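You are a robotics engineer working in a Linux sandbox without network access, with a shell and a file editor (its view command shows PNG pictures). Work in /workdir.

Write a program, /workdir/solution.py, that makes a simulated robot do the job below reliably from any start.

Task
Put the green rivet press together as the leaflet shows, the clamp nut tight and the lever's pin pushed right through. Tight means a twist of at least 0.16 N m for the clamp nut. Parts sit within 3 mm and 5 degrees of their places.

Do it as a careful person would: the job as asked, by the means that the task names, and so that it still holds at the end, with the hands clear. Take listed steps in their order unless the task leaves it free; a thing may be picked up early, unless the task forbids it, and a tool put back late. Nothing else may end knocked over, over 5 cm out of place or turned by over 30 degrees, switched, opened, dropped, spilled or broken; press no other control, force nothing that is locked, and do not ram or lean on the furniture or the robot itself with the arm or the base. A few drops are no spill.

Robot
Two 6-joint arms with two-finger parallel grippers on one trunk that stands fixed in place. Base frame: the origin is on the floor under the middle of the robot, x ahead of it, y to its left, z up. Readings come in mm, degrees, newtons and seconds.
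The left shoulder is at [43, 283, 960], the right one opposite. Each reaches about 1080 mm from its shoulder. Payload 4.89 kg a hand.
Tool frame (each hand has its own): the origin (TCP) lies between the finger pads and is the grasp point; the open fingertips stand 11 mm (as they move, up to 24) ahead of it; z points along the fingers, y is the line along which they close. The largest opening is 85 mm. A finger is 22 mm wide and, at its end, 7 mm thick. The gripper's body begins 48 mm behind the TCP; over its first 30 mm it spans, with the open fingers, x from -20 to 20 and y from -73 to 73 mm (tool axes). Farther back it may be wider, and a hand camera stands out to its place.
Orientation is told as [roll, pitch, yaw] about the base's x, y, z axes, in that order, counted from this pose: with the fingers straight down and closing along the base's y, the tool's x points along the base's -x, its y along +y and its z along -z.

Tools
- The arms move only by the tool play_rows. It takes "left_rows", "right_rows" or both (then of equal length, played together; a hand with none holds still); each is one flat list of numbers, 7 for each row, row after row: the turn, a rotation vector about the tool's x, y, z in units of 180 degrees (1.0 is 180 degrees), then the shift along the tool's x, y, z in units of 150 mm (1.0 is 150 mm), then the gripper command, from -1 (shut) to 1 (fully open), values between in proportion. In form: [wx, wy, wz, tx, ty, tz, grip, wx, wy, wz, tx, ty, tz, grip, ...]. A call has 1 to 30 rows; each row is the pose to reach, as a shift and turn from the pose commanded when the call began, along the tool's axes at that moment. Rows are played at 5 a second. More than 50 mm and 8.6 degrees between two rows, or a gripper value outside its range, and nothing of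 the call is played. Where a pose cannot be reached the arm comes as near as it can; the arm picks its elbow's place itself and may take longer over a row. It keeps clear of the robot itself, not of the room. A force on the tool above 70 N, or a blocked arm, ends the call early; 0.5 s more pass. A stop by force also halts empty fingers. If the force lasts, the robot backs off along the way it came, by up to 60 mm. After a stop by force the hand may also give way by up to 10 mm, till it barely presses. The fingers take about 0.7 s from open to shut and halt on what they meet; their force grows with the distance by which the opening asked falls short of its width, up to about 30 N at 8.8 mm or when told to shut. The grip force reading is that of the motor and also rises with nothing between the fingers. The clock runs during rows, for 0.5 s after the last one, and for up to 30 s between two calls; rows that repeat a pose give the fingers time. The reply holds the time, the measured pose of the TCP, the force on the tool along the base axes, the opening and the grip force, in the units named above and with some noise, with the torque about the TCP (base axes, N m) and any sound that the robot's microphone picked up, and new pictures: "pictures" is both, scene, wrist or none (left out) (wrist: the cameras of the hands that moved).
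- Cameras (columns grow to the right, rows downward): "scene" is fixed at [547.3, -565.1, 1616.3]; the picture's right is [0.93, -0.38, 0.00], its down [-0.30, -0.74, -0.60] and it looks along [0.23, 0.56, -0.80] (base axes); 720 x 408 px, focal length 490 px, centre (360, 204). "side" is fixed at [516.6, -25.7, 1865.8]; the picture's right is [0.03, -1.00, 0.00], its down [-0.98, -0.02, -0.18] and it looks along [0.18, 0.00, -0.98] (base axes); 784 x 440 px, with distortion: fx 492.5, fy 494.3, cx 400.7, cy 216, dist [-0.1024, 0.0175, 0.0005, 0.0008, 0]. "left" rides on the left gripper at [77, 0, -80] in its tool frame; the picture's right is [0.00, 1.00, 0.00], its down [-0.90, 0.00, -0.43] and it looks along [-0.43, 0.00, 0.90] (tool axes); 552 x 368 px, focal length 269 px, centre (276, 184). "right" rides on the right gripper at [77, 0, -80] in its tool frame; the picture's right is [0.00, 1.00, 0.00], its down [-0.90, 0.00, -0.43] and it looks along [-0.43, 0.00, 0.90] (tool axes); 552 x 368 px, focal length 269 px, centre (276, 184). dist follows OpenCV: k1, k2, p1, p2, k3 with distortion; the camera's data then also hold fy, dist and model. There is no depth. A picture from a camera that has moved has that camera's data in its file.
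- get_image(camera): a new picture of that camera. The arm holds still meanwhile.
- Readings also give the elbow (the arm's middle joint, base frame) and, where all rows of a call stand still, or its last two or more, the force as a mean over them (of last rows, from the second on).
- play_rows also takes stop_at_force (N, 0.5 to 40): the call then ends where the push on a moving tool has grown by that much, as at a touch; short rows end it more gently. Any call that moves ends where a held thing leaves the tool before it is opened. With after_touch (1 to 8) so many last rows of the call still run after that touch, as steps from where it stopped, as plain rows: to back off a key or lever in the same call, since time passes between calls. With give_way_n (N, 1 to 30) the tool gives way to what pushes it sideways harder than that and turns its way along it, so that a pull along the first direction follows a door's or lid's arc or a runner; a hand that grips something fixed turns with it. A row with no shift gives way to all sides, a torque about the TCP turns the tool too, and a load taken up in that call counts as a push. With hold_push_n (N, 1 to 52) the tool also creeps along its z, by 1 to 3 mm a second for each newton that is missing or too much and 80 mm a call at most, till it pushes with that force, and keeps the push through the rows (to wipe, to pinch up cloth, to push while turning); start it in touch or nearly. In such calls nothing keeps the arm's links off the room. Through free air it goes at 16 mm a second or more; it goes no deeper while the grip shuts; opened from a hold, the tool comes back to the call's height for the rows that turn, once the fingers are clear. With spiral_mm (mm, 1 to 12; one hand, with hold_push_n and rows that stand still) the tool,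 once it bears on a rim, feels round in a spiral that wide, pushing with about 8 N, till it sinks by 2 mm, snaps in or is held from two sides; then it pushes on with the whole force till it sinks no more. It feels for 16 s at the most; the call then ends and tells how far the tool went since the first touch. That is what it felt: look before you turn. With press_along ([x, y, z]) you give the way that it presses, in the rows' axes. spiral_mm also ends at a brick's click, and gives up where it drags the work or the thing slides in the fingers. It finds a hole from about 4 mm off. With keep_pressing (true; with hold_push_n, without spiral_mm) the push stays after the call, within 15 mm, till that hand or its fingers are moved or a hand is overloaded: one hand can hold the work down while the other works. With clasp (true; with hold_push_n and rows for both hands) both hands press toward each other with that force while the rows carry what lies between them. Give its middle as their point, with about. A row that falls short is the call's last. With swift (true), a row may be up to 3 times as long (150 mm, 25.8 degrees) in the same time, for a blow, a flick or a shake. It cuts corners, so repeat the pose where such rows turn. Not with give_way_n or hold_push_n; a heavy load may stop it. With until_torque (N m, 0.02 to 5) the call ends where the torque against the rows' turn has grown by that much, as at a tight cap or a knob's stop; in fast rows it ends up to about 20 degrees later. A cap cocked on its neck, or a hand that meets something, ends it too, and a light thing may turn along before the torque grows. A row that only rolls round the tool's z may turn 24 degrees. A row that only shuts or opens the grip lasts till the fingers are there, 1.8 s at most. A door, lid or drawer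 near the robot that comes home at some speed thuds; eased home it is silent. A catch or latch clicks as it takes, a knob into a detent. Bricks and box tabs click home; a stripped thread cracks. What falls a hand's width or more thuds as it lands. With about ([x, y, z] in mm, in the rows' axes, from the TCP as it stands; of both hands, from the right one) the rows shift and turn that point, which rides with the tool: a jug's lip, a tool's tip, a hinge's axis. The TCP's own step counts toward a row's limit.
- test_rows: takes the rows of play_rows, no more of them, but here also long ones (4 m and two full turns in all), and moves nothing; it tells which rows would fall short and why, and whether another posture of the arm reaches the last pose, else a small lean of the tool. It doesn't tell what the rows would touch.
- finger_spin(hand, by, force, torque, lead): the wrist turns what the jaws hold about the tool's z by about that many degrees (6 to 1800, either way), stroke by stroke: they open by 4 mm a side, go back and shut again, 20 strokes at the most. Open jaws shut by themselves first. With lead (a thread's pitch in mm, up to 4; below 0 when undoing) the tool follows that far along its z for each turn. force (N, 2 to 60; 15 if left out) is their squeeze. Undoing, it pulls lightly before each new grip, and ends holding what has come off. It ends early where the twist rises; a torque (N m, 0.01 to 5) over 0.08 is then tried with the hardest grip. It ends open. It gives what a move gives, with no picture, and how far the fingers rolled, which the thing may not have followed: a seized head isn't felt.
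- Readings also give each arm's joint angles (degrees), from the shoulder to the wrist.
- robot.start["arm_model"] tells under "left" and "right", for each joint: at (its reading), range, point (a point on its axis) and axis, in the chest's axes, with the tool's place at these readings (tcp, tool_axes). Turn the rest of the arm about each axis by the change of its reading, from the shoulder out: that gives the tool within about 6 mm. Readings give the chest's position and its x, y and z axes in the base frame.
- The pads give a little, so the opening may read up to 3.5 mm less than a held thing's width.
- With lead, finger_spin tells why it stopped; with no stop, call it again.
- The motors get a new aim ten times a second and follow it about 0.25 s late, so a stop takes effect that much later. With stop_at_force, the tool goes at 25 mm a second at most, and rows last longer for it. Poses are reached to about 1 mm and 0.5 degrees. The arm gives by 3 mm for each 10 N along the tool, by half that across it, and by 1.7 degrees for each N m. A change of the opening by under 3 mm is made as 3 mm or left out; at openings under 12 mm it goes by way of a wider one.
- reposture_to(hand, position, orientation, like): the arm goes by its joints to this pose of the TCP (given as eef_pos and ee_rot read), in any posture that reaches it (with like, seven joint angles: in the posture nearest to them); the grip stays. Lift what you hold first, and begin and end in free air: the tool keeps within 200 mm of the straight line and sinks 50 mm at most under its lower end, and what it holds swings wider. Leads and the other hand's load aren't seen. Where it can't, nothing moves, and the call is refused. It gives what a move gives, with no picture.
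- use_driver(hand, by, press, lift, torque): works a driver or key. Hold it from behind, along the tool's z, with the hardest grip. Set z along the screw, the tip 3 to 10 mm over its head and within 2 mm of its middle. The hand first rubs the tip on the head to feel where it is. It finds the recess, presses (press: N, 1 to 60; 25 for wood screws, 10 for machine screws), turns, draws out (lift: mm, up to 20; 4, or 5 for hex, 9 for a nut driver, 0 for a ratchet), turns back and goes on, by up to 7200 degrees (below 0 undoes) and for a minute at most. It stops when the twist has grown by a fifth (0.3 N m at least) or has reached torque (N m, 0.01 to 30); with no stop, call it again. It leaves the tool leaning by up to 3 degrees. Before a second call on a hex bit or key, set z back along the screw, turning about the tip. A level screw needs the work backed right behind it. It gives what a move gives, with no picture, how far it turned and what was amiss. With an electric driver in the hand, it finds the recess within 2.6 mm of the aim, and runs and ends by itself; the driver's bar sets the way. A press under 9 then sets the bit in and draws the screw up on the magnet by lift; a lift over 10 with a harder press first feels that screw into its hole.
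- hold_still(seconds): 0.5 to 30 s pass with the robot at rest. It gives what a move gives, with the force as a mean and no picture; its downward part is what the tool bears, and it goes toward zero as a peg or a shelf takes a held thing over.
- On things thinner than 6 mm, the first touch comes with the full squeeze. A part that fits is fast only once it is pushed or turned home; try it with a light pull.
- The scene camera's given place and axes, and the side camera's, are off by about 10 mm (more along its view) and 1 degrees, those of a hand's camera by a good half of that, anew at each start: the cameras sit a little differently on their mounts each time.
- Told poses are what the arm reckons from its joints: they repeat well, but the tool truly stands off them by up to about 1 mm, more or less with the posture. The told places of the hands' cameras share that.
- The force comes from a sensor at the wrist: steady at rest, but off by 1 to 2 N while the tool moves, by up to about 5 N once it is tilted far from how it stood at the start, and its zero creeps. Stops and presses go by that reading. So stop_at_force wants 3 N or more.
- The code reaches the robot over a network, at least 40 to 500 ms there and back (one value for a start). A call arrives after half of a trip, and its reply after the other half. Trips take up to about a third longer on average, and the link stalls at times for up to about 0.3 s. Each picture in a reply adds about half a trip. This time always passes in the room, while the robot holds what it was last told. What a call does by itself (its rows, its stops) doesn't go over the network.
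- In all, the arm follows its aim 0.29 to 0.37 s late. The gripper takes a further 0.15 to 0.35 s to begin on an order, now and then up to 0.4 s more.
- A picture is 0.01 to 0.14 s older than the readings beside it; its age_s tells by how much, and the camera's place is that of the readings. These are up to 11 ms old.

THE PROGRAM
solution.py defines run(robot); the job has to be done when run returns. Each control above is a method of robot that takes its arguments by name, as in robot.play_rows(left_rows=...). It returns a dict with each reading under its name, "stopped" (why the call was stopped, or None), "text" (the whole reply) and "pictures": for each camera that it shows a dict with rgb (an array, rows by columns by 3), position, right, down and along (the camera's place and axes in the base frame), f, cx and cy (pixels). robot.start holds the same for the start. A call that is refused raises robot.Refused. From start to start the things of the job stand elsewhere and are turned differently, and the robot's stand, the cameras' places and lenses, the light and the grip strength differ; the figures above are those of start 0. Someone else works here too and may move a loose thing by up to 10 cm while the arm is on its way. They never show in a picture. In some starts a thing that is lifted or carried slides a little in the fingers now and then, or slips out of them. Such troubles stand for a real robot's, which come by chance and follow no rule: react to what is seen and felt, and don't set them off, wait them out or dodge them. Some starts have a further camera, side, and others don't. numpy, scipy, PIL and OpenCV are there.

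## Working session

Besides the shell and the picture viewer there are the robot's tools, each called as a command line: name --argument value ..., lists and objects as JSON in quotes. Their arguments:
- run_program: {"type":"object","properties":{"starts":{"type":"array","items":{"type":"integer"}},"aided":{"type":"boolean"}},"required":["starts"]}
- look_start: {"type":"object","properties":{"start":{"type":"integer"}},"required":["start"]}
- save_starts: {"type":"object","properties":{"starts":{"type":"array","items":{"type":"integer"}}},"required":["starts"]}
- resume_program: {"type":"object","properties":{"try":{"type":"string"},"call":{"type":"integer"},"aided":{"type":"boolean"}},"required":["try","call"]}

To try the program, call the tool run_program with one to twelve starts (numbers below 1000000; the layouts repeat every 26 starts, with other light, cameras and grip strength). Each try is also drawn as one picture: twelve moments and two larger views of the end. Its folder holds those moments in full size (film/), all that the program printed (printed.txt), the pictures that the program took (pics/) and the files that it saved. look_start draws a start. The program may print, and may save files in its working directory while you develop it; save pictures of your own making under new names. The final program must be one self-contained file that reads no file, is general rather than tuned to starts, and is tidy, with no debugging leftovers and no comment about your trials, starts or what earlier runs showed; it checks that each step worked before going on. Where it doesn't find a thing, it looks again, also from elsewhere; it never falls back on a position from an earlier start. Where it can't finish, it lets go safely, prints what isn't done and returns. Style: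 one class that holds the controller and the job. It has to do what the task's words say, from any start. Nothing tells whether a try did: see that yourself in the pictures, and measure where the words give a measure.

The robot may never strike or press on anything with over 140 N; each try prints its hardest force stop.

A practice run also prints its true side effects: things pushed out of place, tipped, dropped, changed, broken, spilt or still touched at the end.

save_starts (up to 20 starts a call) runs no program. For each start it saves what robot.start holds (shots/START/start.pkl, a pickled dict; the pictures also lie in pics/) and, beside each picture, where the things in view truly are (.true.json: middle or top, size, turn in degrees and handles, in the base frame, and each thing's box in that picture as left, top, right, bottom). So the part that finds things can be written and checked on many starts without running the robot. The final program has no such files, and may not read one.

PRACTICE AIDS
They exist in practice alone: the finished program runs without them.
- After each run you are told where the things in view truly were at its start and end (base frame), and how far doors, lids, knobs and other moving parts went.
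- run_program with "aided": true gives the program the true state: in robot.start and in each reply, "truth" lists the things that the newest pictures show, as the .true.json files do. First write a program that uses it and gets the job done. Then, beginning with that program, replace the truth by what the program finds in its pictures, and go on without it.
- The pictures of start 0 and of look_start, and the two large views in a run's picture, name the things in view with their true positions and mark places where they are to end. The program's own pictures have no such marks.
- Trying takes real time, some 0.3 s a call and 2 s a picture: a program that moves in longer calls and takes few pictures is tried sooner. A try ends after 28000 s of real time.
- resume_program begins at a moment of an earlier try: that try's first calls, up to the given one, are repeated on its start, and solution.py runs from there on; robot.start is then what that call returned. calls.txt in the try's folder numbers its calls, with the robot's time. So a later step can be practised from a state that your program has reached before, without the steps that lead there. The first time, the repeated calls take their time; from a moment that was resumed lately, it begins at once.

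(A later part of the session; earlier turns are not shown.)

```bash
cd /workdir && cat src/1_shapes.py
```

```text
"""Puts the green rivet press together with a two-armed robot.

Lengths are in mm, angles in degrees, forces in N. A pose is a 4x4 matrix.
The things are found by fitting their known shapes to the hand cameras' pictures.
"""
from functools import lru_cache
from types import SimpleNamespace

import cv2
import numpy as np
from scipy.spatial import ConvexHull, cKDTree
from scipy.spatial.transform import Rotation


# ---------------------------------------------------------------- poses

def shift(*offset):
    pose = np.eye(4)
    pose[:3, 3] = np.ravel(offset)
    return pose


def spin(vector):
    """The rotation about a vector by its length in degrees."""
    pose = np.eye(4)
    pose[:3, :3] = cv2.Rodrigues(np.radians(np.array(vector, float)))[0]
    return pose


def turn(axis, angle):
    return spin(np.eye(3)['xyz'.index(axis)] * angle)


def spin_of(pose):
    return np.degrees(Rotation.from_matrix(pose[:3, :3]).as_rotvec())


def about(point, rotation):
    return shift(point) @ rotation @ shift(-np.asarray(point, float))


def apply(pose, points):
    return np.asarray(points, float) @ pose[:3, :3].T + pose[:3, 3]


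def invert(pose):
    return np.linalg.inv(pose)


def length(vectors):
    return np.linalg.norm(vectors, axis=-1)


def unit(vectors):
    return vectors / (length(vectors)[..., None] + 1e-12)


def bearing(vector):
    return np.degrees(np.arctan2(vector[1], vector[0]))


def wrap(angle):
    return (angle + 180) % 360 - 180


def swing(start, end):
    """The rotation vector of the shortest turn from one direction to another."""
    axis = np.cross(start, end)
    return unit(axis) * np.degrees(np.arctan2(length(axis), np.dot(start, end)))


# ---------------------------------------------------------------- shapes

def polygon(radius, sides):
    angles = 2 * np.pi * np.arange(sides) / sides
    return radius * np.column_stack([np.cos(angles), np.sin(angles)])


def prism(colour, outline, low, high, edges='lsh', at=np.eye(4), radius=None, bore=None):
    """A convex solid, drawn out along z. Of its edges the low, side or high ones show in a picture."""
    outline = np.array(outline, float)
    outline = outline[ConvexHull(outline).vertices]
    normals = unit(np.roll(outline, -1, 0) - outline)[:, ::-1] * [1, -1]
    walls = np.column_stack([normals, np.zeros(len(normals)), -(normals * outline).sum(1)])
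    planes = np.vstack([walls, [0, 0, -1, low], [0, 0, 1, -high]])
    corners = [np.column_stack([outline, np.full(len(outline), z)]) for z in (low, high)]
    return SimpleNamespace(colour=colour, planes=planes @ invert(at), normals=normals, edges=edges, at=at,
                           corners=[apply(at, c) for c in corners], outline=outline, low=low, high=high,
                           radius=radius, bore=bore)


def box(colour, xs, ys, zs, **more):
    return prism(colour, [(x, y) for x in xs for y in ys], *zs, **more)


def rod(colour, radius, low, high, **more):
    return prism(colour, polygon(radius, 16), low, high, radius=radius, **more)


def stroke(start, end, step):
    """Points along a line, each with the line's direction."""
    count = max(2, int(length(end - start) / step))
    share = (np.arange(count)[:, None] + 1) / (count + 1)
    return np.hstack([start + share * (end - start), np.tile(unit(end - start), (count, 1))])


def circle(at, radius, step):
    around = np.pad(polygon(1, max(12, int(2 * np.pi * radius / step))), ((0, 0), (0, 1)))
    return np.hstack([apply(at, radius * around), np.cross([0, 0, 1], around) @ at[:3, :3].T])


def surface(solid, step):
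    """Points spread over a solid's faces, each with the face's normal."""
    def spread(low, high):
        return np.linspace(low, high, 2 * int(np.ceil((high - low) / step)) + 1)[1::2]

    found = []
    for start, end, normal in zip(solid.outline, np.roll(solid.outline, -1, 0), solid.normals):
        found += [(*(start + unit(end - start) * far), z, *normal, 0)
                  for far in spread(0, length(end - start)) for z in spread(solid.low, solid.high)]
    for x in spread(solid.outline[:, 0].min(), solid.outline[:, 0].max()):
        for y in spread(solid.outline[:, 1].min(), solid.outline[:, 1].max()):
            if (((x, y) - solid.outline) * solid.normals).sum(1).max() < 0 and np.hypot(x, y) >= (solid.bore or 0):
                found += [(x, y, solid.low, 0, 0, -1), (x, y, solid.high, 0, 0, 1)]
    found = np.array(found)
    return np.hstack([apply(solid.at, found[:, :3]), found[:, 3:] @ solid.at[:3, :3].T])


def shape(solids, holes=(), step=2.0):
    """Gathers solids, the most eye-catching first, into a shape with points on its edges and surface."""
    edges = [circle(at, radius, step) for at, radius in holes]
    for solid in solids:
        for side, z, corners in zip('lh', (solid.low, solid.high), solid.corners):
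            if side in solid.edges and solid.radius:
                edges.append(circle(solid.at @ shift(0, 0, z), solid.radius, step))
            elif side in solid.edges:
                edges += [stroke(a, b, step) for a, b in zip(corners, np.roll(corners, 1, 0))]
            if side in solid.edges and solid.bore:
                edges.append(circle(solid.at @ shift(0, 0, z), solid.bore, step))
        if 's' in solid.edges and not solid.radius:
            edges += [stroke(a, b, step) for a, b in zip(*solid.corners)]
    skins = [surface(solid, 1.5 * step) for solid in solids]
    skin = np.vstack(skins)
    colours = np.concatenate([np.full(len(points), COLOURS.index(solid.colour))
                              for solid, points in zip(solids, skins)])
    outside = distance(solids, skin[:, :3] + 0.5 * skin[:, 3:]) > 0
    corners = np.vstack([c for solid in solids for c in solid.corners])
    first = solids[0]
    wider = first.outline + (3 + 2 * step) * unit(first.normals + np.roll(first.normals, 1, 0))
    wider = np.column_stack([wider, np.full(len(wider), first.high)])
    halo = np.vstack([stroke(a, b, 4 * step)[:, :3] for a, b in zip(wider, np.roll(wider, 1, 0))])
    middle = (corners.min(0) + corners.max(0)) / 2
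    return SimpleNamespace(solids=solids, edges=edges, skin=skin[outside], colours=colours[outside], step=step,
                           corners=corners, halo=apply(first.at, halo), middle=middle, span=length(corners - middle).max(),
                           cloud=np.vstack([skin[outside, :3], corners] + [e[::2, :3] for e in edges]))


def distance(solids, points):
    """How far each point lies outside the solids, never too much; below zero inside."""
    return np.min([(solid.planes[:, :3] @ points.T + solid.planes[:, 3:]).max(0) for solid in solids], axis=0)


def screened(solids, points, eye, grow):
    """Tells of each point whether one of the solids stands between it and the eye."""
    hidden = np.zeros(len(points), bool)
    for solid in solids:
        near = solid.planes[:, :3] @ points.T + solid.planes[:, 3:] - grow
        far = solid.planes[:, :3] @ eye[:, None] + solid.planes[:, 3:] - grow
        crossing = near / (near - far + 1e-12)
        enters = np.where(near > far, crossing, 0).max(0)
        leaves = np.where(near > far, 1, crossing).min(0)
        hidden |= np.maximum(enters, 0) < np.minimum(leaves, 1)
    return hidden


def outline_of(form, eye):
    """Points and directions on a shape's edges and round sides as seen from the eye, and their edges' numbers."""
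    edges = list(form.edges)
    for solid in form.solids:
        if solid.radius and 's' in solid.edges:
            local = apply(invert(solid.at), eye)
            opening = np.arccos(min(1, solid.radius / (length(local[:2]) + 1e-9)))
            for angle in np.arctan2(local[1], local[0]) + np.array([opening, -opening]):
                x, y = solid.radius * np.cos(angle), solid.radius * np.sin(angle)
                edges.append(stroke(*apply(solid.at, [(x, y, solid.low), (x, y, solid.high)]), form.step))
    numbers = np.repeat(np.arange(len(edges)), [len(edge) for edge in edges])
    edges = np.vstack(edges)
    return edges[:, :3], edges[:, 3:], numbers


COLOURS = ('bench', 'wood', 'green', 'brass', 'blue', 'red', 'black', 'steel', 'paper')
ALONG_X = turn('y', 90)
ALONG_Y = turn('x', -90)
FORK = 12.75

SHAPES = {
    'base': shape(
        [box('green', (-50, 140), (-50, 50), (-20, 0)),
         rod('steel', 12.5, 0, 87, edges='s'), rod('steel', 10.5, 87, 89, edges=''),
         rod('steel', 4, 89, 109, edges='h'), rod('steel', 4, 0, 78, edges='s', at=shift(-30, 0, 0))],
        [(shift(100, 0, 0), 6.25)], step=3),
    'block': shape(
        [box('wood', (-25, 85), (-22, 22), (-50, 0))], [(shift(60, 0, 0), 8)], step=3),
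    'cradle': shape(
        [box('wood', (-55, 55), (-14, 14), (0, 8))]
        + [box('wood', (x - 7, x + 7), ys, (8, 16)) for x in (-48, 48) for ys in ((-14, -6.4), (6.4, 14))]),
    'leaflet': shape(
        [box('paper', (0, 297), (-210, 210), (-2, 0), edges='h', at=turn('y', -63)),
         prism('paper', [(3, 0), (135, -260), (193, 0)], -208, 208, edges='', at=ALONG_Y)], step=10),
    'die': shape(
        [rod('brass', 11, 14, 34), rod('brass', 6, 0, 14, edges='ls')], step=1.5),
    'guard': shape(
        [rod('brass', 22, 0, 18, edges='sh', bore=18.4), rod('brass', 22, 0, 5, edges='l', bore=11.6)]),
    'collar': shape(
        [rod('black', 19, 0, 60, bore=12.9)]),
    'head': shape(
        [box('green', (-42, 120), (-21, 21), (0, 30)),
         box('green', (52, 74), (-FORK, -5.75), (30, 92.5), edges='sh'),
         box('green', (52, 74), (5.75, FORK), (30, 92.5), edges='sh')],
        [(shift(0, 0, 30), 12.9), (shift(-30, 0, 30), 4.6), (shift(100, 0, 32), 12)]
        + [(shift(63, y, 82) @ ALONG_Y, 4.5) for y in (-FORK, FORK)], step=2.5),
    'nut': shape(
        [rod('black', 20.7, 3, 16, bore=4.2), rod('black', 16, 0, 3, edges='l')]),
    'spring': shape(
        [rod('blue', 11, 0, 30)], step=1.5),
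    'ram': shape(
        [rod('steel', 14, 82, 94), rod('steel', 7, 8, 82, edges='s'), rod('brass', 5, 0, 8, edges='ls')]),
    'lever': shape(
        [rod('red', 11.7, 125, 215, at=ALONG_X), box('steel', (-10, 125), (-5, 5), (-9, 9))],
        [(shift(0, y, 0) @ ALONG_Y, 4.4) for y in (-5, 5)], step=2.5),
    'pin': shape(
        [prism('brass', polygon(9.24, 6), -26, 0), rod('steel', 4, 0, 28, edges='s'),
         rod('steel', 2.8, 28, 32, edges='h')], step=1.2),
}


def fingertip(gap):
    """How far the fingertips stand ahead of the grasp point."""
    return np.sqrt(57 ** 2 - (gap / 2 - 5.2) ** 2) - 32.1


@lru_cache(maxsize=None)
def hand_solids(gap):
    """The hand in its tool frame: two pads first, then fingers, links, body and camera."""
    inner, tip = gap / 2, fingertip(gap)
    outlines = [
        (11, [(inner, tip), (inner + 7.5, tip), (inner + 7.5, tip - 38), (inner, tip - 38)]),
        (11, [(inner + 7, tip - 2), (inner + 14, tip - 5), (inner + 16, tip - 38), (inner + 7, tip - 38)]),
        (15, [(inner + 2, tip - 38), (inner + 33, tip - 38), (max(70, inner + 33), -62), (50, -92), (12, -92)]),
        (20, [(inner + 2, tip - 40), (inner + 14, tip - 40), (inner + 14, tip - 52), (30, -80), (8, -80), (8, -52)])]
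    sideways = ALONG_X @ turn('z', 90)
    fingers = [prism('black', np.array(outline) * (side, 1), -width, width, at=sideways)
               for width, outline in outlines for side in (1, -1)]
    return fingers + [box('black', (-20, 20), (-42, 42), (-80, -48)),
                      prism('black', polygon(45, 12), -200, -78),
                      box('black', (30, 100), (-22, 22), (-118, -74))]


# ---------------------------------------------------------------- pictures

def ramp(values, low, high):
    return np.clip((values - low) / (high - low), 0, 1)


def colour_maps(rgb, bench):
    """For each of COLOURS, how much each pixel looks like it, judged against the bench's colour."""
    red, green, blue = cv2.split(np.log((cv2.GaussianBlur(rgb, (0, 0), 0.9) + 8) / (bench + 8)))
    warm, cool, light = red - green, blue - green, (red + green + blue) / 3
    maps = {'blue': ramp(cool, 0.28, 0.48) * ramp(-warm, 0.2, 0.35), 'red': ramp(warm, 0.3, 0.55)}
    maps['green'] = ramp(-warm - 0.4 * np.maximum(cool, 0), 0.08, 0.22) * (1 - maps['blue'])
    maps['brass'] = ramp(-cool - 0.15 * np.maximum(-light, 0), 0.25, 0.55) * (1 - maps['red'])
    plain = 1 - np.max(list(maps.values()), axis=0)
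    grey = ramp(cool - warm, 0.10, 0.26)
    maps['black'] = plain * np.maximum(grey * ramp(-light, 0.05, 0.3), ramp(-light, 0.8, 1.2))
    maps['steel'] = maps['paper'] = plain * grey * ramp(light, -0.25, 0)
    maps['bench'] = plain * (1 - grey) * ramp(light, -1.0, -0.6)
    slope = np.hypot(cv2.Sobel(light, cv2.CV_32F, 1, 0), cv2.Sobel(light, cv2.CV_32F, 0, 1))
    maps['wood'] = plain * ramp(slope, 0.1, 0.5)
    return np.array([maps[colour] for colour in COLOURS], np.float16)


def nearest_edges(image, pixels, normals, reach):
    """Along each normal, the way to the most telling edge within reach, and that edge's strength."""
    way = np.arange(-reach - 1.5, reach + 1.51, 0.25)
    profile = 0
    for aside in (-0.8, 0, 0.8):
        spots = (pixels + aside * normals[:, ::-1] * [1, -1])[:, None] + normals[:, None] * way[:, None]
        profile = profile + cv2.remap(image, spots.astype(np.float32), None, cv2.INTER_CUBIC,
                                      borderMode=cv2.BORDER_REPLICATE) / 3
    slope, way = length(profile[:, 4:] - profile[:, :-4]), way[3:-3]
    before, peak, after = slope[:, :-2], slope[:, 1:-1], slope[:, 2:]
    worth = peak * ((peak >= before) & (peak > after)) * np.exp(-0.8 * (way / reach) ** 2)
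    best = np.arange(len(pixels)), worth.argmax(1)
    bend = np.minimum(before[best] - 2 * peak[best] + after[best], -1e-6)
    found = worth[best] > 0
    return found * (way[best[1]] + 0.125 * (before[best] - after[best]) / bend), found * peak[best]


def robust_step(jacobian, found, slack, strain, reach):
    """The change that best lays the edges on those found, outliers aside, and the share that then fits."""
    misses = np.concatenate([edges.misses for edges in found])
    weights = np.concatenate([edges.weights for edges in found])
    stiffness, scale, step = np.power(slack, -2.0), max(0.4, reach / 4), np.zeros(len(slack))
    for _ in range(8):
        trust = weights / (scale ** 2 + (misses - jacobian @ step) ** 2) / 3
        step = np.linalg.solve(jacobian.T @ (jacobian * trust[:, None]) + np.diag(stiffness),
                               jacobian.T @ (trust * misses) - stiffness * strain)
    hits = np.minimum(2 * weights, 1) * (abs(misses - jacobian @ step) < 0.8)
    return step, hits.sum() / (len(hits) + found[0].wanted)


def leverage(found, frame):
    """How matched edge points move across their edges as they are shifted and turned in a frame."""
    pull = found.pull @ frame[:3, :3]
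    return np.hstack([pull, np.radians(np.cross(apply(invert(frame), found.points), pull))])


def nudge(twist):
    return shift(twist[:3]) @ spin(twist[3:])


def camera_pose(shot):
    pose = shift(shot['position'])
    pose[:3, :3] = Rotation.from_matrix(np.transpose([shot['right'], shot['down'], shot['along']])).as_matrix()
    return pose


def flat_poses(places):
    """Poses for rows of x, y and yaw."""
    poses = np.tile(np.eye(4), (len(places), 1, 1))
    poses[:, :3, :3] = Rotation.from_euler('z', places[:, 2:], degrees=True).as_matrix()
    poses[:, :2, 3] = places[:, :2]
    return poses


HANDS = ('left', 'right')
ROUND = ('die', 'guard', 'collar', 'nut', 'spring', 'ram')
```

```bash
cd /workdir && cat src/4_vision.py
```

```text
    # ------------------------------------------------------------ seeing

    def look(self, hand):
        """Takes a picture with a hand's camera. A hand's first picture has to show mostly bench."""
        shot = self.robot.get_image(camera=hand)['pictures'][hand]
        rgb, told = shot['rgb'].astype(np.float32), camera_pose(shot)
        bench = self.bench_colour.setdefault(hand, np.median(rgb[90:230, 130:420], axis=(0, 1)))
        tools = {side: self.tool(side) for side in HANDS}
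        tools[hand] = told @ invert(self.mount[hand])
        return SimpleNamespace(hand=hand, told=told, offset=np.zeros(3), tools=tools,
                               gaps={side: round(self.gap(side)) for side in HANDS},
                               focal=shot['f'], centre=np.array([shot['cx'], shot['cy']]) - 0.5,
                               size=np.array(rgb.shape[1::-1]), colours=colour_maps(rgb, bench),
                               image=cv2.GaussianBlur(rgb * (130 / bench.mean()), (0, 0), 0.6))

    def eye(self, view):
        return shift(view.offset) @ view.told @ self.mount_error[view.hand]

    def project(self, view, points):
        """The pixels of points, and which of them lie in the picture."""
        local = apply(invert(self.eye(view)), points)
        pixels = view.focal * local[..., :2] / np.maximum(local[..., 2:], 1) + view.centre
        return pixels, (local[..., 2] > 20) & (pixels > 3).all(-1) & (pixels < view.size - 4).all(-1)

    def blockers(self, view, name):
        """What may hide a thing in a picture: groups of solids, each with its pose and a margin."""
        groups = [(hand_solids(view.gaps[side])[:-2 if side == view.hand else None], view.tools[side], 1.0)
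                  for side in HANDS]
        return groups + [(SHAPES[other].solids, pose, -0.25) for other, pose in self.where.items() if other != name]

    def in_sight(self, view, name, pose, points):
        eye = self.eye(view)[:3, 3]
        seen = self.project(view, points)[1]
        for solids, frame, margin in self.blockers(view, name) + [(SHAPES[name].solids, pose, -0.25)]:
            back = invert(frame)
            seen[seen] = ~screened(solids, apply(back, points[seen]), apply(back, eye), margin)
        return seen

    def unexplained(self, view, name):
        """The pixels that show neither a hand nor any known thing but this one."""
        free = np.ones(view.size[::-1], np.uint8)
        for solids, frame, _ in self.blockers(view, name):
            for solid in solids:
                corners = apply(frame, np.vstack(solid.corners))
                if apply(invert(self.eye(view)), corners)[:, 2].min() > 5:
                    cv2.fillConvexPoly(free, cv2.convexHull(self.project(view, corners)[0].astype(np.int32)), 0)
        return cv2.erode(free, np.ones((4, 4), np.uint8))

    def match(self, view, name, pose, reach):
        """Pairs the visible edges of a thing at this pose with edges in the picture."""
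        eye = self.eye(view)
        points, directions, numbers = outline_of(SHAPES[name], apply(invert(pose), eye[:3, 3]))
        points, directions = apply(pose, points), directions @ pose[:3, :3].T
        keep = self.in_sight(view, name, pose, points)
        points, numbers = points[keep], numbers[keep]
        pixels = self.project(view, points)[0]
        along = unit(self.project(view, points + 0.1 * directions[keep])[0] - pixels)
        normals = along[:, ::-1] * [1, -1]
        one, two = cKDTree(pixels).query_pairs(6, output_type='ndarray').T
        twins = ((numbers[one] != numbers[two]) & (abs((along[one] * along[two]).sum(1)) > 0.9)
                 & (abs(((pixels[one] - pixels[two]) * normals[one]).sum(1)) < 2.5))
        keep = ~np.isin(np.arange(len(points)), [one[twins], two[twins]])
        points, pixels, normals = points[keep], pixels[keep], normals[keep]
        image, colour = view.image, SHAPES[name].solids[0].colour
        if reach > 3 and colour != 'wood':
            image = np.dstack([image, 100 * view.colours[COLOURS.index(colour)]])
        misses, strengths = nearest_edges(image, pixels, normals, reach) if keep.any() else np.zeros((2, 0))
        local = apply(invert(eye), points)
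        inward = -(normals * local[:, :2]).sum(1) / local[:, 2]
        pull = np.column_stack([normals, inward]) * view.focal / local[:, 2:]
        return SimpleNamespace(points=points, pull=pull @ eye[:3, :3].T, misses=misses,
                               weights=ramp(strengths, 4, 20), wanted=0.08 * len(directions))

    def refine(self, name, pose, views, slack, axes=np.eye(4), reaches=(6, 4, 2.5, 1.5, 1.5)):
        """Fits a thing's edges to pictures. Slack is how far it may shift along and turn about the axes."""
        frame = axes.copy()
        frame[:3, 3] = apply(pose, SHAPES[name].middle)
        inside, twist = invert(frame) @ pose, np.zeros(6)
        for reach in reaches:
            found = [self.match(view, name, pose, reach) for view in views]
            jacobian = np.vstack([leverage(edges, frame @ shift(twist[:3])) for edges in found])
            step, support = robust_step(jacobian, found, slack, twist, reach)
            twist += step
            pose = frame @ nudge(twist) @ inside
        return SimpleNamespace(pose=pose, support=support)

    def likeness(self, name, poses, views, masks):
        """For many poses at once, how well the colours on and around a thing agree with the pictures."""
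        form, chance = SHAPES[name], np.random.default_rng(0)
        spots, labels = form.skin, form.colours
        if form.solids[0].colour == 'wood':
            spots = np.vstack([edge for edge in form.edges if edge[0, 2] > form.corners[:, 2].min()])
            spots[:, 3:] = 0, 0, 1
        chosen = chance.permutation(len(spots))[:140 if len(poses) > 200 else 400]
        halo = chance.permutation(form.halo)[:24]
        turned = np.swapaxes(poses[:, :3, :3], 1, 2)
        points = np.vstack([spots[chosen, :3], halo]) @ turned + poses[:, None, :3, 3]
        normals, own = spots[chosen, 3:] @ turned, len(chosen)
        labels = np.append(labels[chosen], [form.colours[0]] * len(halo))
        mirrors = labels[:own] == np.where(normals[..., 2] < 0.5, COLOURS.index('steel'), -1)
        mirrors |= labels[:own] == np.where(normals[..., 2] > 0.9, COLOURS.index('brass'), -1)
        agreed, asked = np.zeros((2, *points.shape[:2]))
        for view, mask in zip(views, masks):
            pixels, inside = self.project(view, points)
            columns, rows = np.moveaxis((pixels + 0.5) * inside[..., None], -1, 0).astype(int)
            sight = unit(self.eye(view)[:3, 3] - form.middle @ turned - poses[:, :3, 3])
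            weight = inside * mask[rows, columns] * 1.0
            weight[:, :own] *= np.maximum((normals @ sight[..., None])[..., 0], 0) * ~mirrors
            agreed += weight * view.colours[labels, rows, columns]
            asked += weight
        on = agreed[:, :own].sum(1) / (asked[:, :own].sum(1) + 0.04 * (~mirrors).sum(1) + 0.1)
        return on * (1 - (agreed[:, own:].sum(1) + 1) / (asked[:, own:].sum(1) + 2))

    def coverage(self, views, masks, colour, points):
        """How much of a colour the pictures show around each point."""
        agreed, asked = np.zeros((2, len(points)))
        for view, mask in zip(views, masks):
            pixels, inside = self.project(view, points)
            columns, rows = ((pixels + 0.5) * inside[:, None]).astype(int).T
            amount = cv2.blur(view.colours[COLOURS.index(colour)].astype(np.float32) * mask, (9, 9))
            agreed += inside * mask[rows, columns] * amount[rows, columns]
            asked += inside * mask[rows, columns]
        return agreed / (asked + 0.3)

    def outline_bench(self, views, height):
        grid = np.moveaxis(np.mgrid[350:1500:10, -1000:1000:10, height:height + 1], 0, -1)
        share = self.coverage(views, [self.unexplained(view, None) for view in views], 'bench', grid.reshape(-1, 3))
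        area = cv2.morphologyEx((share > 0.6).astype(np.uint8).reshape(grid.shape[:2]), cv2.MORPH_OPEN, np.ones((5, 5)))
        _, pieces, sizes, _ = cv2.connectedComponentsWithStats(area)
        top = grid[pieces == 1 + sizes[1:, cv2.CC_STAT_AREA].argmax()][:, 0, :2]
        self.bench = prism('bench', cv2.boxPoints(cv2.minAreaRect(top.astype(np.float32))), 0, height)

    def search(self, name, views, rest, floor, yaws=range(0, 360, 15)):
        """The likeliest poses of a thing that rests in this attitude at this height, by colour."""
        form, masks = SHAPES[name], [self.unexplained(view, name) for view in views]
        landmark = apply(rest, np.vstack(form.solids[0].corners).mean(0))
        drop = floor - apply(rest, form.corners)[:, 2].min()
        rest = shift(*-landmark[:2], drop) @ rest
        cell, (low, high) = 2 * form.step, np.percentile(self.bench.outline, [0, 100], axis=0)
        spots = np.mgrid[low[0]:high[0]:cell, low[1]:high[1]:cell, 1:2].reshape(3, -1).T
        spots = spots[distance([self.bench], spots) < 0]
        spots[:, 2] = landmark[2] + drop
        yaws = [0] if name in ROUND and abs(rest[2, 2]) > 0.99 else yaws
        spots = spots[np.argsort(-self.coverage(views, masks, form.solids[0].colour, spots))[:6000 // len(yaws)]]
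        places = np.array([(x, y, yaw) for x, y, _ in spots for yaw in yaws])

        scores, best = self.likeness(name, flat_poses(places) @ rest, views, masks), []
        chance = np.random.default_rng(0)
        for _ in range(6):
            place = places[scores.argmax()]
            scores[(length(places[:, :2] - place[:2]) < 25) & (abs(wrap(places[:, 2] - place[2])) < 50)] = -1
            for size in (1, 0.5, 0.25):
                tries = place + size * chance.normal(size=(100, 3)) * [cell, cell, 8 * (len(yaws) > 1)]
                tries[0] = place
                worth = self.likeness(name, flat_poses(tries) @ rest, views, masks)
                place = tries[worth.argmax()]
            best.append(SimpleNamespace(pose=flat_poses(place[None])[0] @ rest, score=worth.max()))
        return best

    def best_fit(self, name, views, guesses, slack):
        """Fits each guessed pose to the pictures and returns the fit that they bear out best."""
        masks, fits = [self.unexplained(view, name) for view in views], []
        for guess in guesses:
            fit = self.refine(name, guess, views, slack, turn('z', bearing(guess[:3, 0])))
            fit.colour = self.likeness(name, fit.pose[None], views, masks)[0]
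            fit.worth = fit.colour * fit.support
            fits.append(fit)
        return max(fits, key=lambda fit: fit.worth)

    def calibrate(self, views, base, twists):
        """Fits the base's pose together with the twists by which the cameras sit off their told places."""
        twists, offsets = np.array(twists, float), np.zeros((len(views), 3))
        for reach, give in ((14, 6), (10, 6), (7, 4), (4, 2), (2.5, 0.5), (1.5, 0.4), (1.5, 0.4)):
            self.mount_error = {hand: nudge(twist) for hand, twist in zip(HANDS, twists)}
            blocks, found = [], []
            for number, view in enumerate(views):
                view.offset = offsets[number]
                edges = self.match(view, 'base', base, reach)
                block = np.zeros((len(edges.misses), 18 + offsets.size))
                first = 6 + 6 * HANDS.index(view.hand)
                block[:, :6] = leverage(edges, base)
                block[:, first:first + 6] = -leverage(edges, self.eye(view))
                block[:, 18 + 3 * number:21 + 3 * number] = -edges.pull
                blocks.append(block)
                found.append(edges)
            slack = [50, 50, 50, 0.01, 0.01, 20] + [6, 6, 8, 0.6, 0.6, 0.6] * 2 + [give] * offsets.size
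            strain = np.concatenate([np.zeros(6), twists.ravel(), offsets.ravel()])
            step, support = robust_step(np.vstack(blocks), found, slack, strain, reach)
            base = base @ nudge(step[:6] * [1, 1, 1, 0, 0, 1])
            twists += step[6:18].reshape(2, 6)
            offsets += step[18:].reshape(-1, 3)
        return SimpleNamespace(base=base, twists=twists, support=support)
```

```bash
cd /workdir && cat tools/lib.py tools/off.py tools/data.py tmp/t1.py tmp/t2.py tmp/t3.py
```

```text
import numpy as np, cv2, pickle
from scipy.spatial.transform import Rotation as Rot
R0=np.diag([-1.,1,-1])
def rot_of(rpy): return Rot.from_euler('xyz',rpy,degrees=True).as_matrix()@R0
def unit(v): return np.asarray(v,float)/np.linalg.norm(v)
def rz(d): return Rot.from_euler('z',d,degrees=True).as_matrix()
def ry(d): return Rot.from_euler('y',d,degrees=True).as_matrix()
def rx(d): return Rot.from_euler('x',d,degrees=True).as_matrix()
def rv(v): return Rot.from_rotvec(v).as_matrix()
def orient(yaw,lean=0,toward=None):
    t=yaw if toward is None else toward
    return rz(t)@ry(-lean)@rz(yaw-t)@R0
def ik(h,p,R):
    s=1 if h=='left' else -1
    W=np.asarray(p)-242*R[:,2]-np.array([60,420*s,960])
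    d=np.hypot(W[0],W[1]); az=np.arctan2(W[1],W[0])+s*np.arcsin(134.3/d)
    f=np.array([np.cos(az),np.sin(az),0]); a=np.array([-f[1],f[0],0])
    u=np.cross(R[:,2],a); n=np.linalg.norm(u); u/=n
    Q=W-100*u; r=np.hypot(Q@f,Q[2])
    q6=np.degrees(np.arctan2(R[:,1]@u,-R[:,0]@u))
    return r,np.degrees(np.arccos(np.clip((r*r-427.4**2-392**2)/(2*427.4*392),-1,1))),np.degrees(az),np.degrees(np.arcsin(min(n,1))),q6
def split(h,p,R):
    z=R[:,2]; ax=np.cross([0,0,-1.],z); s=np.linalg.norm(ax)
    tilt=ax/s*np.arctan2(s,-z[2]) if s>1e-9 else np.zeros(3)
    M=rv(-tilt)@R@R0; yaw=np.degrees(np.arctan2(M[1,0],M[0,0]))
    q=ik(h,p,R); ref=q[2]-q[4]
    return tilt,ref+(yaw-ref+180)%360-180
CAM=np.array([77.6,0,-80.1])
def look_pose(target,R,dist):
    along=R@np.array([-0.43,0,0.903])
    return np.array(target)-along*dist-R@CAM
class Bot:
    def __init__(s,robot):
        s.r=robot; s.last=robot.start
        s.grip={h:s.last[h+'_finger_gap']/42.5-1 for h in('left','right')}
        s.cmd={h:s.pose(h) for h in s.grip}
        for h in s.grip:
            s.grip[h]=min(1,s.grip[h]) if s.last[h+'_grip_force']<5 else -1
    def pose(s,h): return np.array(s.last[h+'_eef_pos'],float),rot_of(s.last[h+'_ee_rot'])
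    def rows(s,h,poses):
        p0,Ra=s.cmd[h]; out=[]
        for (p,R) in poses:
            out+=list(Rot.from_matrix(Ra.T@R).as_rotvec()/np.pi)+list(Ra.T@(p-p0)/150)+[s.grip[h]]
        return [float(v) for v in out]
    def move(s,h,p=None,R=None,gap=None,step=40,astep=7,hold=1,**kw):
        p0,Ra=s.cmd[h]
        p=p0 if p is None else np.array(p,float); R=Ra if R is None else R
        if gap is not None: s.grip[h]=gap/42.5-1
        t0,y0=split(h,p0,Ra); t1,y1=split(h,p,R)
        ang=abs(y1-y0)+np.degrees(np.linalg.norm(t1-t0))
        n=max(1,int(np.ceil(max(np.linalg.norm(p-p0)/step,ang/astep))))
        poses=[(p0+(p-p0)*u,rv(t0+(t1-t0)*u)@rz(y0+(y1-y0)*u)@R0) for u in np.arange(1,n+1)/n]+[(p,R)]*hold
        for q,Q in poses:
            k=ik(h,q,Q); assert k[0]<815 and abs(k[4])<174,(q,k)
        while poses:
            m=min(30,int(170/astep*n/max(ang/astep,1e-6))) if ang>170 else 30
            m=min(m,22) if ang>170 else m
            ch,poses=poses[:m],poses[m:]
            s.last=s.r.play_rows(**{h+'_rows':s.rows(h,ch)},**kw)
            if s.last['stopped']:
                m=s.pose(h); d=p-p0
                u=np.clip((m[0]-p0)@d/(d@d),0,1) if d@d>4 else None
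                s.cmd[h]=(p0+d*u,rv(t0+(t1-t0)*u)@rz(y0+(y1-y0)*u)@R0) if u is not None else m
                break
            s.cmd[h]=ch[-1] if 'hold_push_n' not in kw else (s.pose(h)[0],ch[-1][1])
        return s.last
    def up(s,h,z,**kw):
        p,R=s.cmd[h]; return s.move(h,[p[0],p[1],z],**kw)
    def say(s,h,tag=''):
        l=s.last
        print(tag,'t',l['time_s'],l[h+'_eef_pos'],l[h+'_ee_rot'],'F',l[h+'_ft_force'],'T',l[h+'_wrist_torque'],'gap',l[h+'_finger_gap'],l[h+'_grip_force'],l['stopped'] or '')
    def snap(s,cam,name):
        r=s.r.get_image(camera=cam); r={**s.last,**r}
        pickle.dump({k:v for k,v in r.items()},open(name+'.pkl','wb'))
        return r['pictures'][cam]
def tip(g): return 11+np.sqrt(57**2-(g/2-5.2)**2)-43.1
def pick(b,h,xy,ztip,w,R,safe=920,clear=16):
    p=np.array([xy[0],xy[1],ztip])-R[:,2]*tip(w)
    if b.pose(h)[0][2]<safe-3: b.up(h,safe,hold=0)
    b.move(h,[p[0],p[1],safe],R,gap=min(85,w+clear),hold=0); b.move(h,p+[0,0,30],R); b.move(h,p,R,stop_at_force=5); b.say(h,'at')
    b.move(h,p,R,gap=0,hold=4); b.say(h,'gripped')
    b.move(h,p+[0,0,25],R,step=4,hold=2); b.say(h,'lifted')
    b.up(h,safe)
    return p-np.array([xy[0],xy[1],0])
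def place(b,h,p,R,depth,w,safe=920,**kw):
    p=np.array(p,float)
    b.move(h,[p[0],p[1],safe],R,step=30); b.move(h,p+[0,0,depth+5],R,step=20); b.move(h,p+[0,0,depth+5],R,hold=2); b.say(h,'above')
    b.snap(h,f"above{len(glob.glob('above*'))}")
    b.move(h,p-[0,0,3],R,step=2,stop_at_force=5); b.say(h,'down'); print('   short by',b.pose(h)[0][2]-p[2])
    if b.pose(h)[0][2]-p[2]>2:
        r=b.move(h,hold=5,hold_push_n=12,spiral_mm=4,press_along=list(map(float,R.T@[0,0,-1]))); b.say(h,'spiral'); print(r['text'][-300:]);print('   short by',b.pose(h)[0][2]-p[2])
        b.move(h,[*b.pose(h)[0][:2],p[2]-3],R,step=2,stop_at_force=6); b.say(h,'down2'); print('   short by',b.pose(h)[0][2]-p[2])
    if w:
        b.move(h,gap=w+12,hold=3); b.up(h,safe,step=15); b.snap(h,f"after{len(glob.glob('after*'))}")
import glob

def extra(r): print('     ',[l for l in r['text'].split('\n') if not any(k in l for k in('eef_pos','ee_rot','ft_force','wrist_torque','finger_gap','grip_force','joint','elbow','chest','time_s'))])
def truth(robot,cam,name): return [(t['centre'],t['yaw'],t['tilt']) for t in robot.get_image(camera=cam)['truth'] if name in t['name']]
"""offline harness for the vision section"""
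import sys,time,pickle; sys.path.insert(0,'/workdir/tools')
from data import *
from mont import mont
stub='''
class Off:
    def __init__(self):
        self.bench_colour={}; self.where={}; self.mount_error={h:np.eye(4) for h in HANDS}; self.robot=self
        a=np.radians(25.5); M=shift(77.6,0,-80.1); M[:3,:3]=[[0,-np.cos(a),-np.sin(a)],[1,0,0],[0,-np.sin(a),np.cos(a)]]
        self.mount={h:M for h in HANDS}
    def get_image(self,camera): return {'pictures':{camera:self.cur['pic']}}
    def tool(self,h): return shift(0,0,3000)
    def gap(self,h): return self.cur['gap']
    def view(self,v):
        self.cur=v; w=self.look(v['h']); w.rgb=v['pic']['rgb']; w.truth=v.get('truth'); w.tag=v.get('tag'); return w
'''
exec(open('/workdir/src/1_shapes.py').read()+stub+open('/workdir/src/4_vision.py').read())
G=globals()
def draw(b,view,things,sc=2,crop=None):
    im=cv2.resize(view.rgb[...,::-1],None,fx=sc,fy=sc,interpolation=cv2.INTER_CUBIC); im=(255*(im/255.)**.8).astype(np.uint8); allp=[]
    for n,T in things.items():
        P=apply(T,outline_of(SHAPES[n],apply(invert(T),b.eye(view)[:3,3]))[0]); uv=b.project(view,P)[0]; allp.append(uv)
        for q in (uv[b.in_sight(view,n,T,P)]+.5)*sc-.5: cv2.circle(im,tuple(np.round(q*8).astype(int)),7,(255,0,255),-1,cv2.LINE_AA,3)
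    if crop:
        c=(np.vstack(allp).mean(0)*sc).astype(int); im=cv2.getRectSubPix(im,(crop,crop),tuple(map(float,c)))
    return np.ascontiguousarray(im[::-1,::-1])
import pickle,numpy as np,cv2
def load(s):
    D=pickle.load(open(f'/workdir/data/s{s}.pkl','rb'))
    for v in D['views']: v['pic']['rgb']=cv2.imdecode(v['pic']['rgb'],1)
    return D
def true_poses(G,truth):
    """truth list -> poses in the frames of SHAPES (resting parts only)"""
    shift,turn,S=G['shift'],G['turn'],G['SHAPES']; out={}
    for t in truth:
        n=t['name'].split()[-1]; c=shift(t['centre'])
        if n=='leaflet': out[n]=shift(*t['centre'][:2],740)@turn('z',t['yaw']+90)@shift(-96.5,0,0)
        elif n=='pin': out[n]=c@turn('z',t['yaw']+90)@turn('y',90)@turn('z',90)@shift(-S[n].middle)
        elif n=='lever': out[n]=c@turn('z',t['yaw'])@turn('y',3.2 if t['centre'][2]>756 else -1)@shift(-S[n].middle)
        else: out[n]=c@turn('z',t['yaw'])@shift(-S[n].middle)
    return out
def fixtures(G,col):
    shift,turn=G['shift'],G['turn']; r=turn('z',-90)
    return dict(base=shift(col[0],col[1],760)@r,block=shift(col[0]+90,col[1]-270,790)@r,cradle=shift(col[0]-85,col[1]-275,740)@r)
exec(open('/workdir/tools/off.py').read())
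out={}
for s in range(20):
    D=load(s); b=Off(); V=[b.view(v) for v in D['views']]; over=[v for v in V if v.tag=='over']; cal=[v for v in V if v.tag=='cal']
    b.outline_bench(over,740); C=sorted((b.search('base',over,np.eye(4),z)[0] for z in (700,720,740,760,780)),key=lambda a:-a.score)
    F=fixtures(G,D['col'])['base']
    R=[b.calibrate(cal,c.pose@about(SHAPES['base'].middle,turn('z',a)),np.zeros((2,6))) for c in C for a in (0,180)]
    r=max(R,key=lambda r:r.support); r=b.calibrate(cal,r.base,r.twists); B=r.base
    print(s,round(r.support,2),(B[:3,3]-F[:3,3]).round(2),round(bearing(B[:3,0]),2))
    out[s]=(B,b.mount_error,b.bench)
pickle.dump(out,open('data/cal.pkl','wb'))
exec(open('/workdir/tools/off.py').read())
CAL=pickle.load(open('data/cal.pkl','rb'))
FLAT=(15,15,.7,.3,.3,15)
for s in map(int,sys.argv[1:]) if sys.argv[1:] else range(20):
    D=load(s); b=Off(); b.where['base'],b.mount_error,b.bench=CAL[s]; z=b.where['base'][2,3]-20
    V=[b.view(v) for v in D['views'] if v['tag'] in('over','cal')]; over=V[:4]
    P={**fixtures(G,D['col']),**true_poses(G,[t for v in D['views'][::-1] for t in v['truth']])}; t0=time.time(); line=f'{s:2d}'
    for n in 'leaflet head lever collar guard spring nut die block ram pin cradle'.split():
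        rest={'pin':turn('x',90),'lever':turn('y',-1)}.get(n,np.eye(4)); W=V if n=='leaflet' else over
        if n=='block': C=[shift(b.where['die'][:3,3]+[0,0,14])@turn('z',a) for a in range(0,360,30)]
        elif n=='cradle': C=[c.pose for c in b.search(n,W,rest,z,[bearing(b.where['base'][:3,0])])]+[shift(*apply(b.where['lever'],(68,0,0))[:2],z)@turn('z',bearing(b.where['lever'][:3,0]))]
        elif n=='leaflet': C=[c.pose for c in b.search(n,W,rest,z,range(-45,46,15))]
        elif n=='lever': C=[c.pose for c in b.search(n,W,rest,z)[:3]+b.search(n,W,turn('y',3),z+2)[:2]]
        else: C=[c.pose for c in b.search(n,W,rest,z+36*(n=='die'))]
        f=b.best_fit(n,W,C,(15,15,6,25,3,15) if n=='lever' else FLAT)
        b.where[n]=f.pose; m=SHAPES[n].middle; e=length((apply(f.pose,m)-apply(P[n],m)))
        ax=2 if n=='pin' else 0; a=0 if n in ROUND else wrap(bearing(f.pose[:3,ax])-bearing(P[n][:3,ax]))
        if n in('cradle',): a=(a+90)%180-90
        line+=f" {n[:3]} {f.colour*100:.0f}/{f.support*100:.0f}"+(f" **{e:.0f},{a:.0f}" if e>3.5 or abs(a)>3 else '')
    print(line,f'{time.time()-t0:.0f}s',flush=True)
exec(open('/workdir/tools/off.py').read())
CAL=pickle.load(open('data/cal.pkl','rb')); s=int(sys.argv[1])
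D=load(s); b=Off(); b.where['base'],b.mount_error,b.bench=CAL[s]
over=[b.view(v) for v in D['views'][:4]]
P={**fixtures(G,D['col']),**true_poses(G,[t for v in D['views'][::-1] for t in v['truth']])}; b.where.update(P)
ims=[draw(b,v,P,1.7) for v in over[1:3]]
for v in over[1:3]:
    c=v.colours.astype(np.float32); k=COLOURS.index
    im=np.dstack([c[k('steel')]+c[k('blue')],c[k('steel')]+c[k('green')]+c[k('brass')]*.8+.25*c[0],c[k('steel')]+c[k('red')]+c[k('brass')]+.3*c[0]])+c[k('black')][...,None]*[.6,0,.6]+c[k('wood')][...,None]*[.3,.3,0]
    ims.append(cv2.resize((np.clip(im,0,1)*255).astype(np.uint8)[::-1,::-1],None,fx=1.7,fy=1.7))
mont(ims,'tmp/m.png',2)
```

```bash
cd /workdir && cat tmp/o1 tmp/o2; cat tools/mont.py; python tmp/t3.py 19; ls shots shots/0 runs | head -80
```

```text
 0 lea 60/76 hea 58/79 lev 76/85 col 55/86 gua 52/85 spr 56/44 nut 59/89 die 35/59 blo 51/76 ram 55/73 pin 39/85 cra 45/51 17s
 1 lea 48/51 **160,-1 hea 32/38 **27,1 lev 69/84 col 53/66 gua 49/61 spr 54/48 **4,0 nut 51/71 die 30/60 blo 50/80 ram 80/82 pin 42/87 cra 39/36 **2,-4 17s
 2 lea 63/79 **7,-0 hea 46/84 lev 71/79 col 46/56 **4,0 gua 30/52 **4,0 spr 51/56 **4,0 nut 57/83 die 29/52 blo 41/76 ram 72/81 pin 39/80 cra 39/53 **910,-0 16s
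 3 lea 70/80 hea 63/87 lev 73/79 col 53/84 gua 47/88 spr 49/53 nut 74/86 die 21/47 blo 47/74 ram 54/74 pin 48/66 cra 28/65 17s
 4 lea 57/76 **4,0 hea 79/79 lev 72/87 col 51/53 gua 51/70 spr 47/53 nut 52/81 die 27/56 blo 40/84 ram 48/73 pin 50/77 cra 51/71 17s
 5 lea 70/85 hea 51/87 lev 72/81 col 56/87 gua 63/84 spr 64/55 nut 63/92 die 34/82 blo 43/74 ram 83/72 pin 54/74 cra 39/57 **7,0 17s
 6 lea 41/76 **5,0 hea 70/86 lev 58/69 col 56/91 gua 62/80 spr 55/62 nut 58/83 die 39/33 **10,0 blo 45/75 ram 60/83 pin 25/81 cra 41/68 16s
 7 lea 50/74 hea 63/87 lev 71/80 col 51/86 gua 28/52 **5,0 spr 54/61 nut 48/73 die 30/53 blo 44/78 ram 81/88 pin 33/81 cra 53/71 16s
 8 lea 33/82 **4,-0 hea 82/84 lev 64/81 col 56/87 gua 42/58 spr 47/47 nut 48/88 die 21/65 blo 42/79 ram 44/84 pin 27/80 cra 44/60 17s
 9 lea 57/59 **41,0 hea 51/79 lev 72/87 col 59/91 gua 59/79 spr 67/68 nut 50/85 die 31/68 blo 44/79 ram 78/77 pin 45/68 **35,178 cra 44/75 17s
10 lea 58/83 **5,-0 hea 80/84 lev 75/85 col 56/92 gua 44/84 spr 51/47 **5,0 nut 64/74 die 28/62 blo 49/78 ram 49/81 pin 40/77 cra 44/69 17s
11 lea 54/71 **4,-0 hea 37/48 **21,-0 lev 68/79 col 54/84 gua 53/82 spr 40/51 nut 43/87 die 25/54 blo 43/66 ram 46/73 pin 38/69 cra 42/68 17s
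12 lea 39/68 **5,0 hea 60/77 lev 55/66 col 48/81 gua 43/68 spr 41/50 **4,0 nut 46/69 die 15/63 blo 44/64 ram 30/72 pin 24/77 cra 43/65 16s
13 lea 45/33 **619,-42 hea 69/86 lev 52/82 **4,-0 col 59/82 gua 53/80 spr 50/60 nut 62/92 die 32/53 blo 47/82 ram 36/76 pin 32/76 cra 40/38 **109,68 16s
14 lea 45/57 **78,-0 hea 44/81 lev 71/80 col 52/85 gua 55/79 spr 53/44 nut 55/77 die 32/60 blo 43/77 ram 79/81 pin 28/81 cra 37/51 16s
15 lea 44/84 **4,-0 hea 60/82 lev 73/80 col 59/71 gua 53/73 spr 55/57 nut 60/72 die 22/61 blo 44/60 ram 43/84 pin 28/65 cra 39/42 **5,-3 16s
16 lea 61/73 **5,0 hea 50/80 lev 72/84 col 46/76 gua 55/69 spr 55/44 **4,0 nut 52/75 die 30/59 blo 46/77 ram 74/81 pin 44/83 cra 42/39 **148,20 16s
17 lea 74/73 **4,-0 hea 68/87 lev 74/82 col 64/75 gua 63/78 spr 59/68 nut 64/83 die 28/70 blo 45/71 ram 32/57 pin 52/73 cra 38/67 16s
18 lea 69/80 hea 51/82 lev 73/84 col 54/81 gua 64/82 spr 63/43 nut 63/78 die 36/77 blo 43/79 ram 59/78 pin 48/77 cra 44/69 17s
19 lea 21/24 **109,-31 hea 46/76 lev 58/80 col 50/59 gua 48/88 spr 36/49 **4,0 nut 25/20 **584,0 die 17/59 blo 46/60 ram 39/72 pin 16/64 cra 39/43 17s
import sys, cv2, numpy as np
def mont(files, out, cols=2, scale=1.0, labels=True):
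    ims=[]
    for f in files:
        im=cv2.imread(f) if isinstance(f,str) else f
        if im is None: continue
        im=cv2.resize(im,None,fx=scale,fy=scale,interpolation=cv2.INTER_CUBIC if scale>1 else cv2.INTER_AREA)
        if labels and isinstance(f,str): cv2.putText(im,f[-32:],(3,12),cv2.FONT_HERSHEY_SIMPLEX,0.4,(0,255,255),1)
        ims.append(im)
    h=max(i.shape[0] for i in ims); w=max(i.shape[1] for i in ims)
    rows=(len(ims)+cols-1)//cols
    M=np.zeros((rows*h,cols*w,3),np.uint8)
    for k,i in enumerate(ims):
        M[(k//cols)*h:(k//cols)*h+i.shape[0],(k%cols)*w:(k%cols)*w+i.shape[1]]=i
    cv2.imwrite(out,M)
if __name__=='__main__':
    mont(sys.argv[4:],sys.argv[1],int(sys.argv[2]),float(sys.argv[3]))
runs:
002_start1
004_start0
005_start0
006_start0
007_start0
008_start0
009_start0
010_start0
011_start0
012_start0
013_start0
014_start0
015_start0
016_start0
017_start0
018_start0
019_start0
019_start1
019_start5
019_start6
020_start10
020_start11
020_start2
020_start3
020_start4
020_start7
020_start8
020_start9
021_start12
021_start13
021_start14
021_start15
021_start16
021_start17
021_start18
021_start19

shots:
0
1
10
11
12
13
14
15
16
17
18
19
2
3
4
5
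6
7
8
9

shots/0:
pics
start.pkl
```

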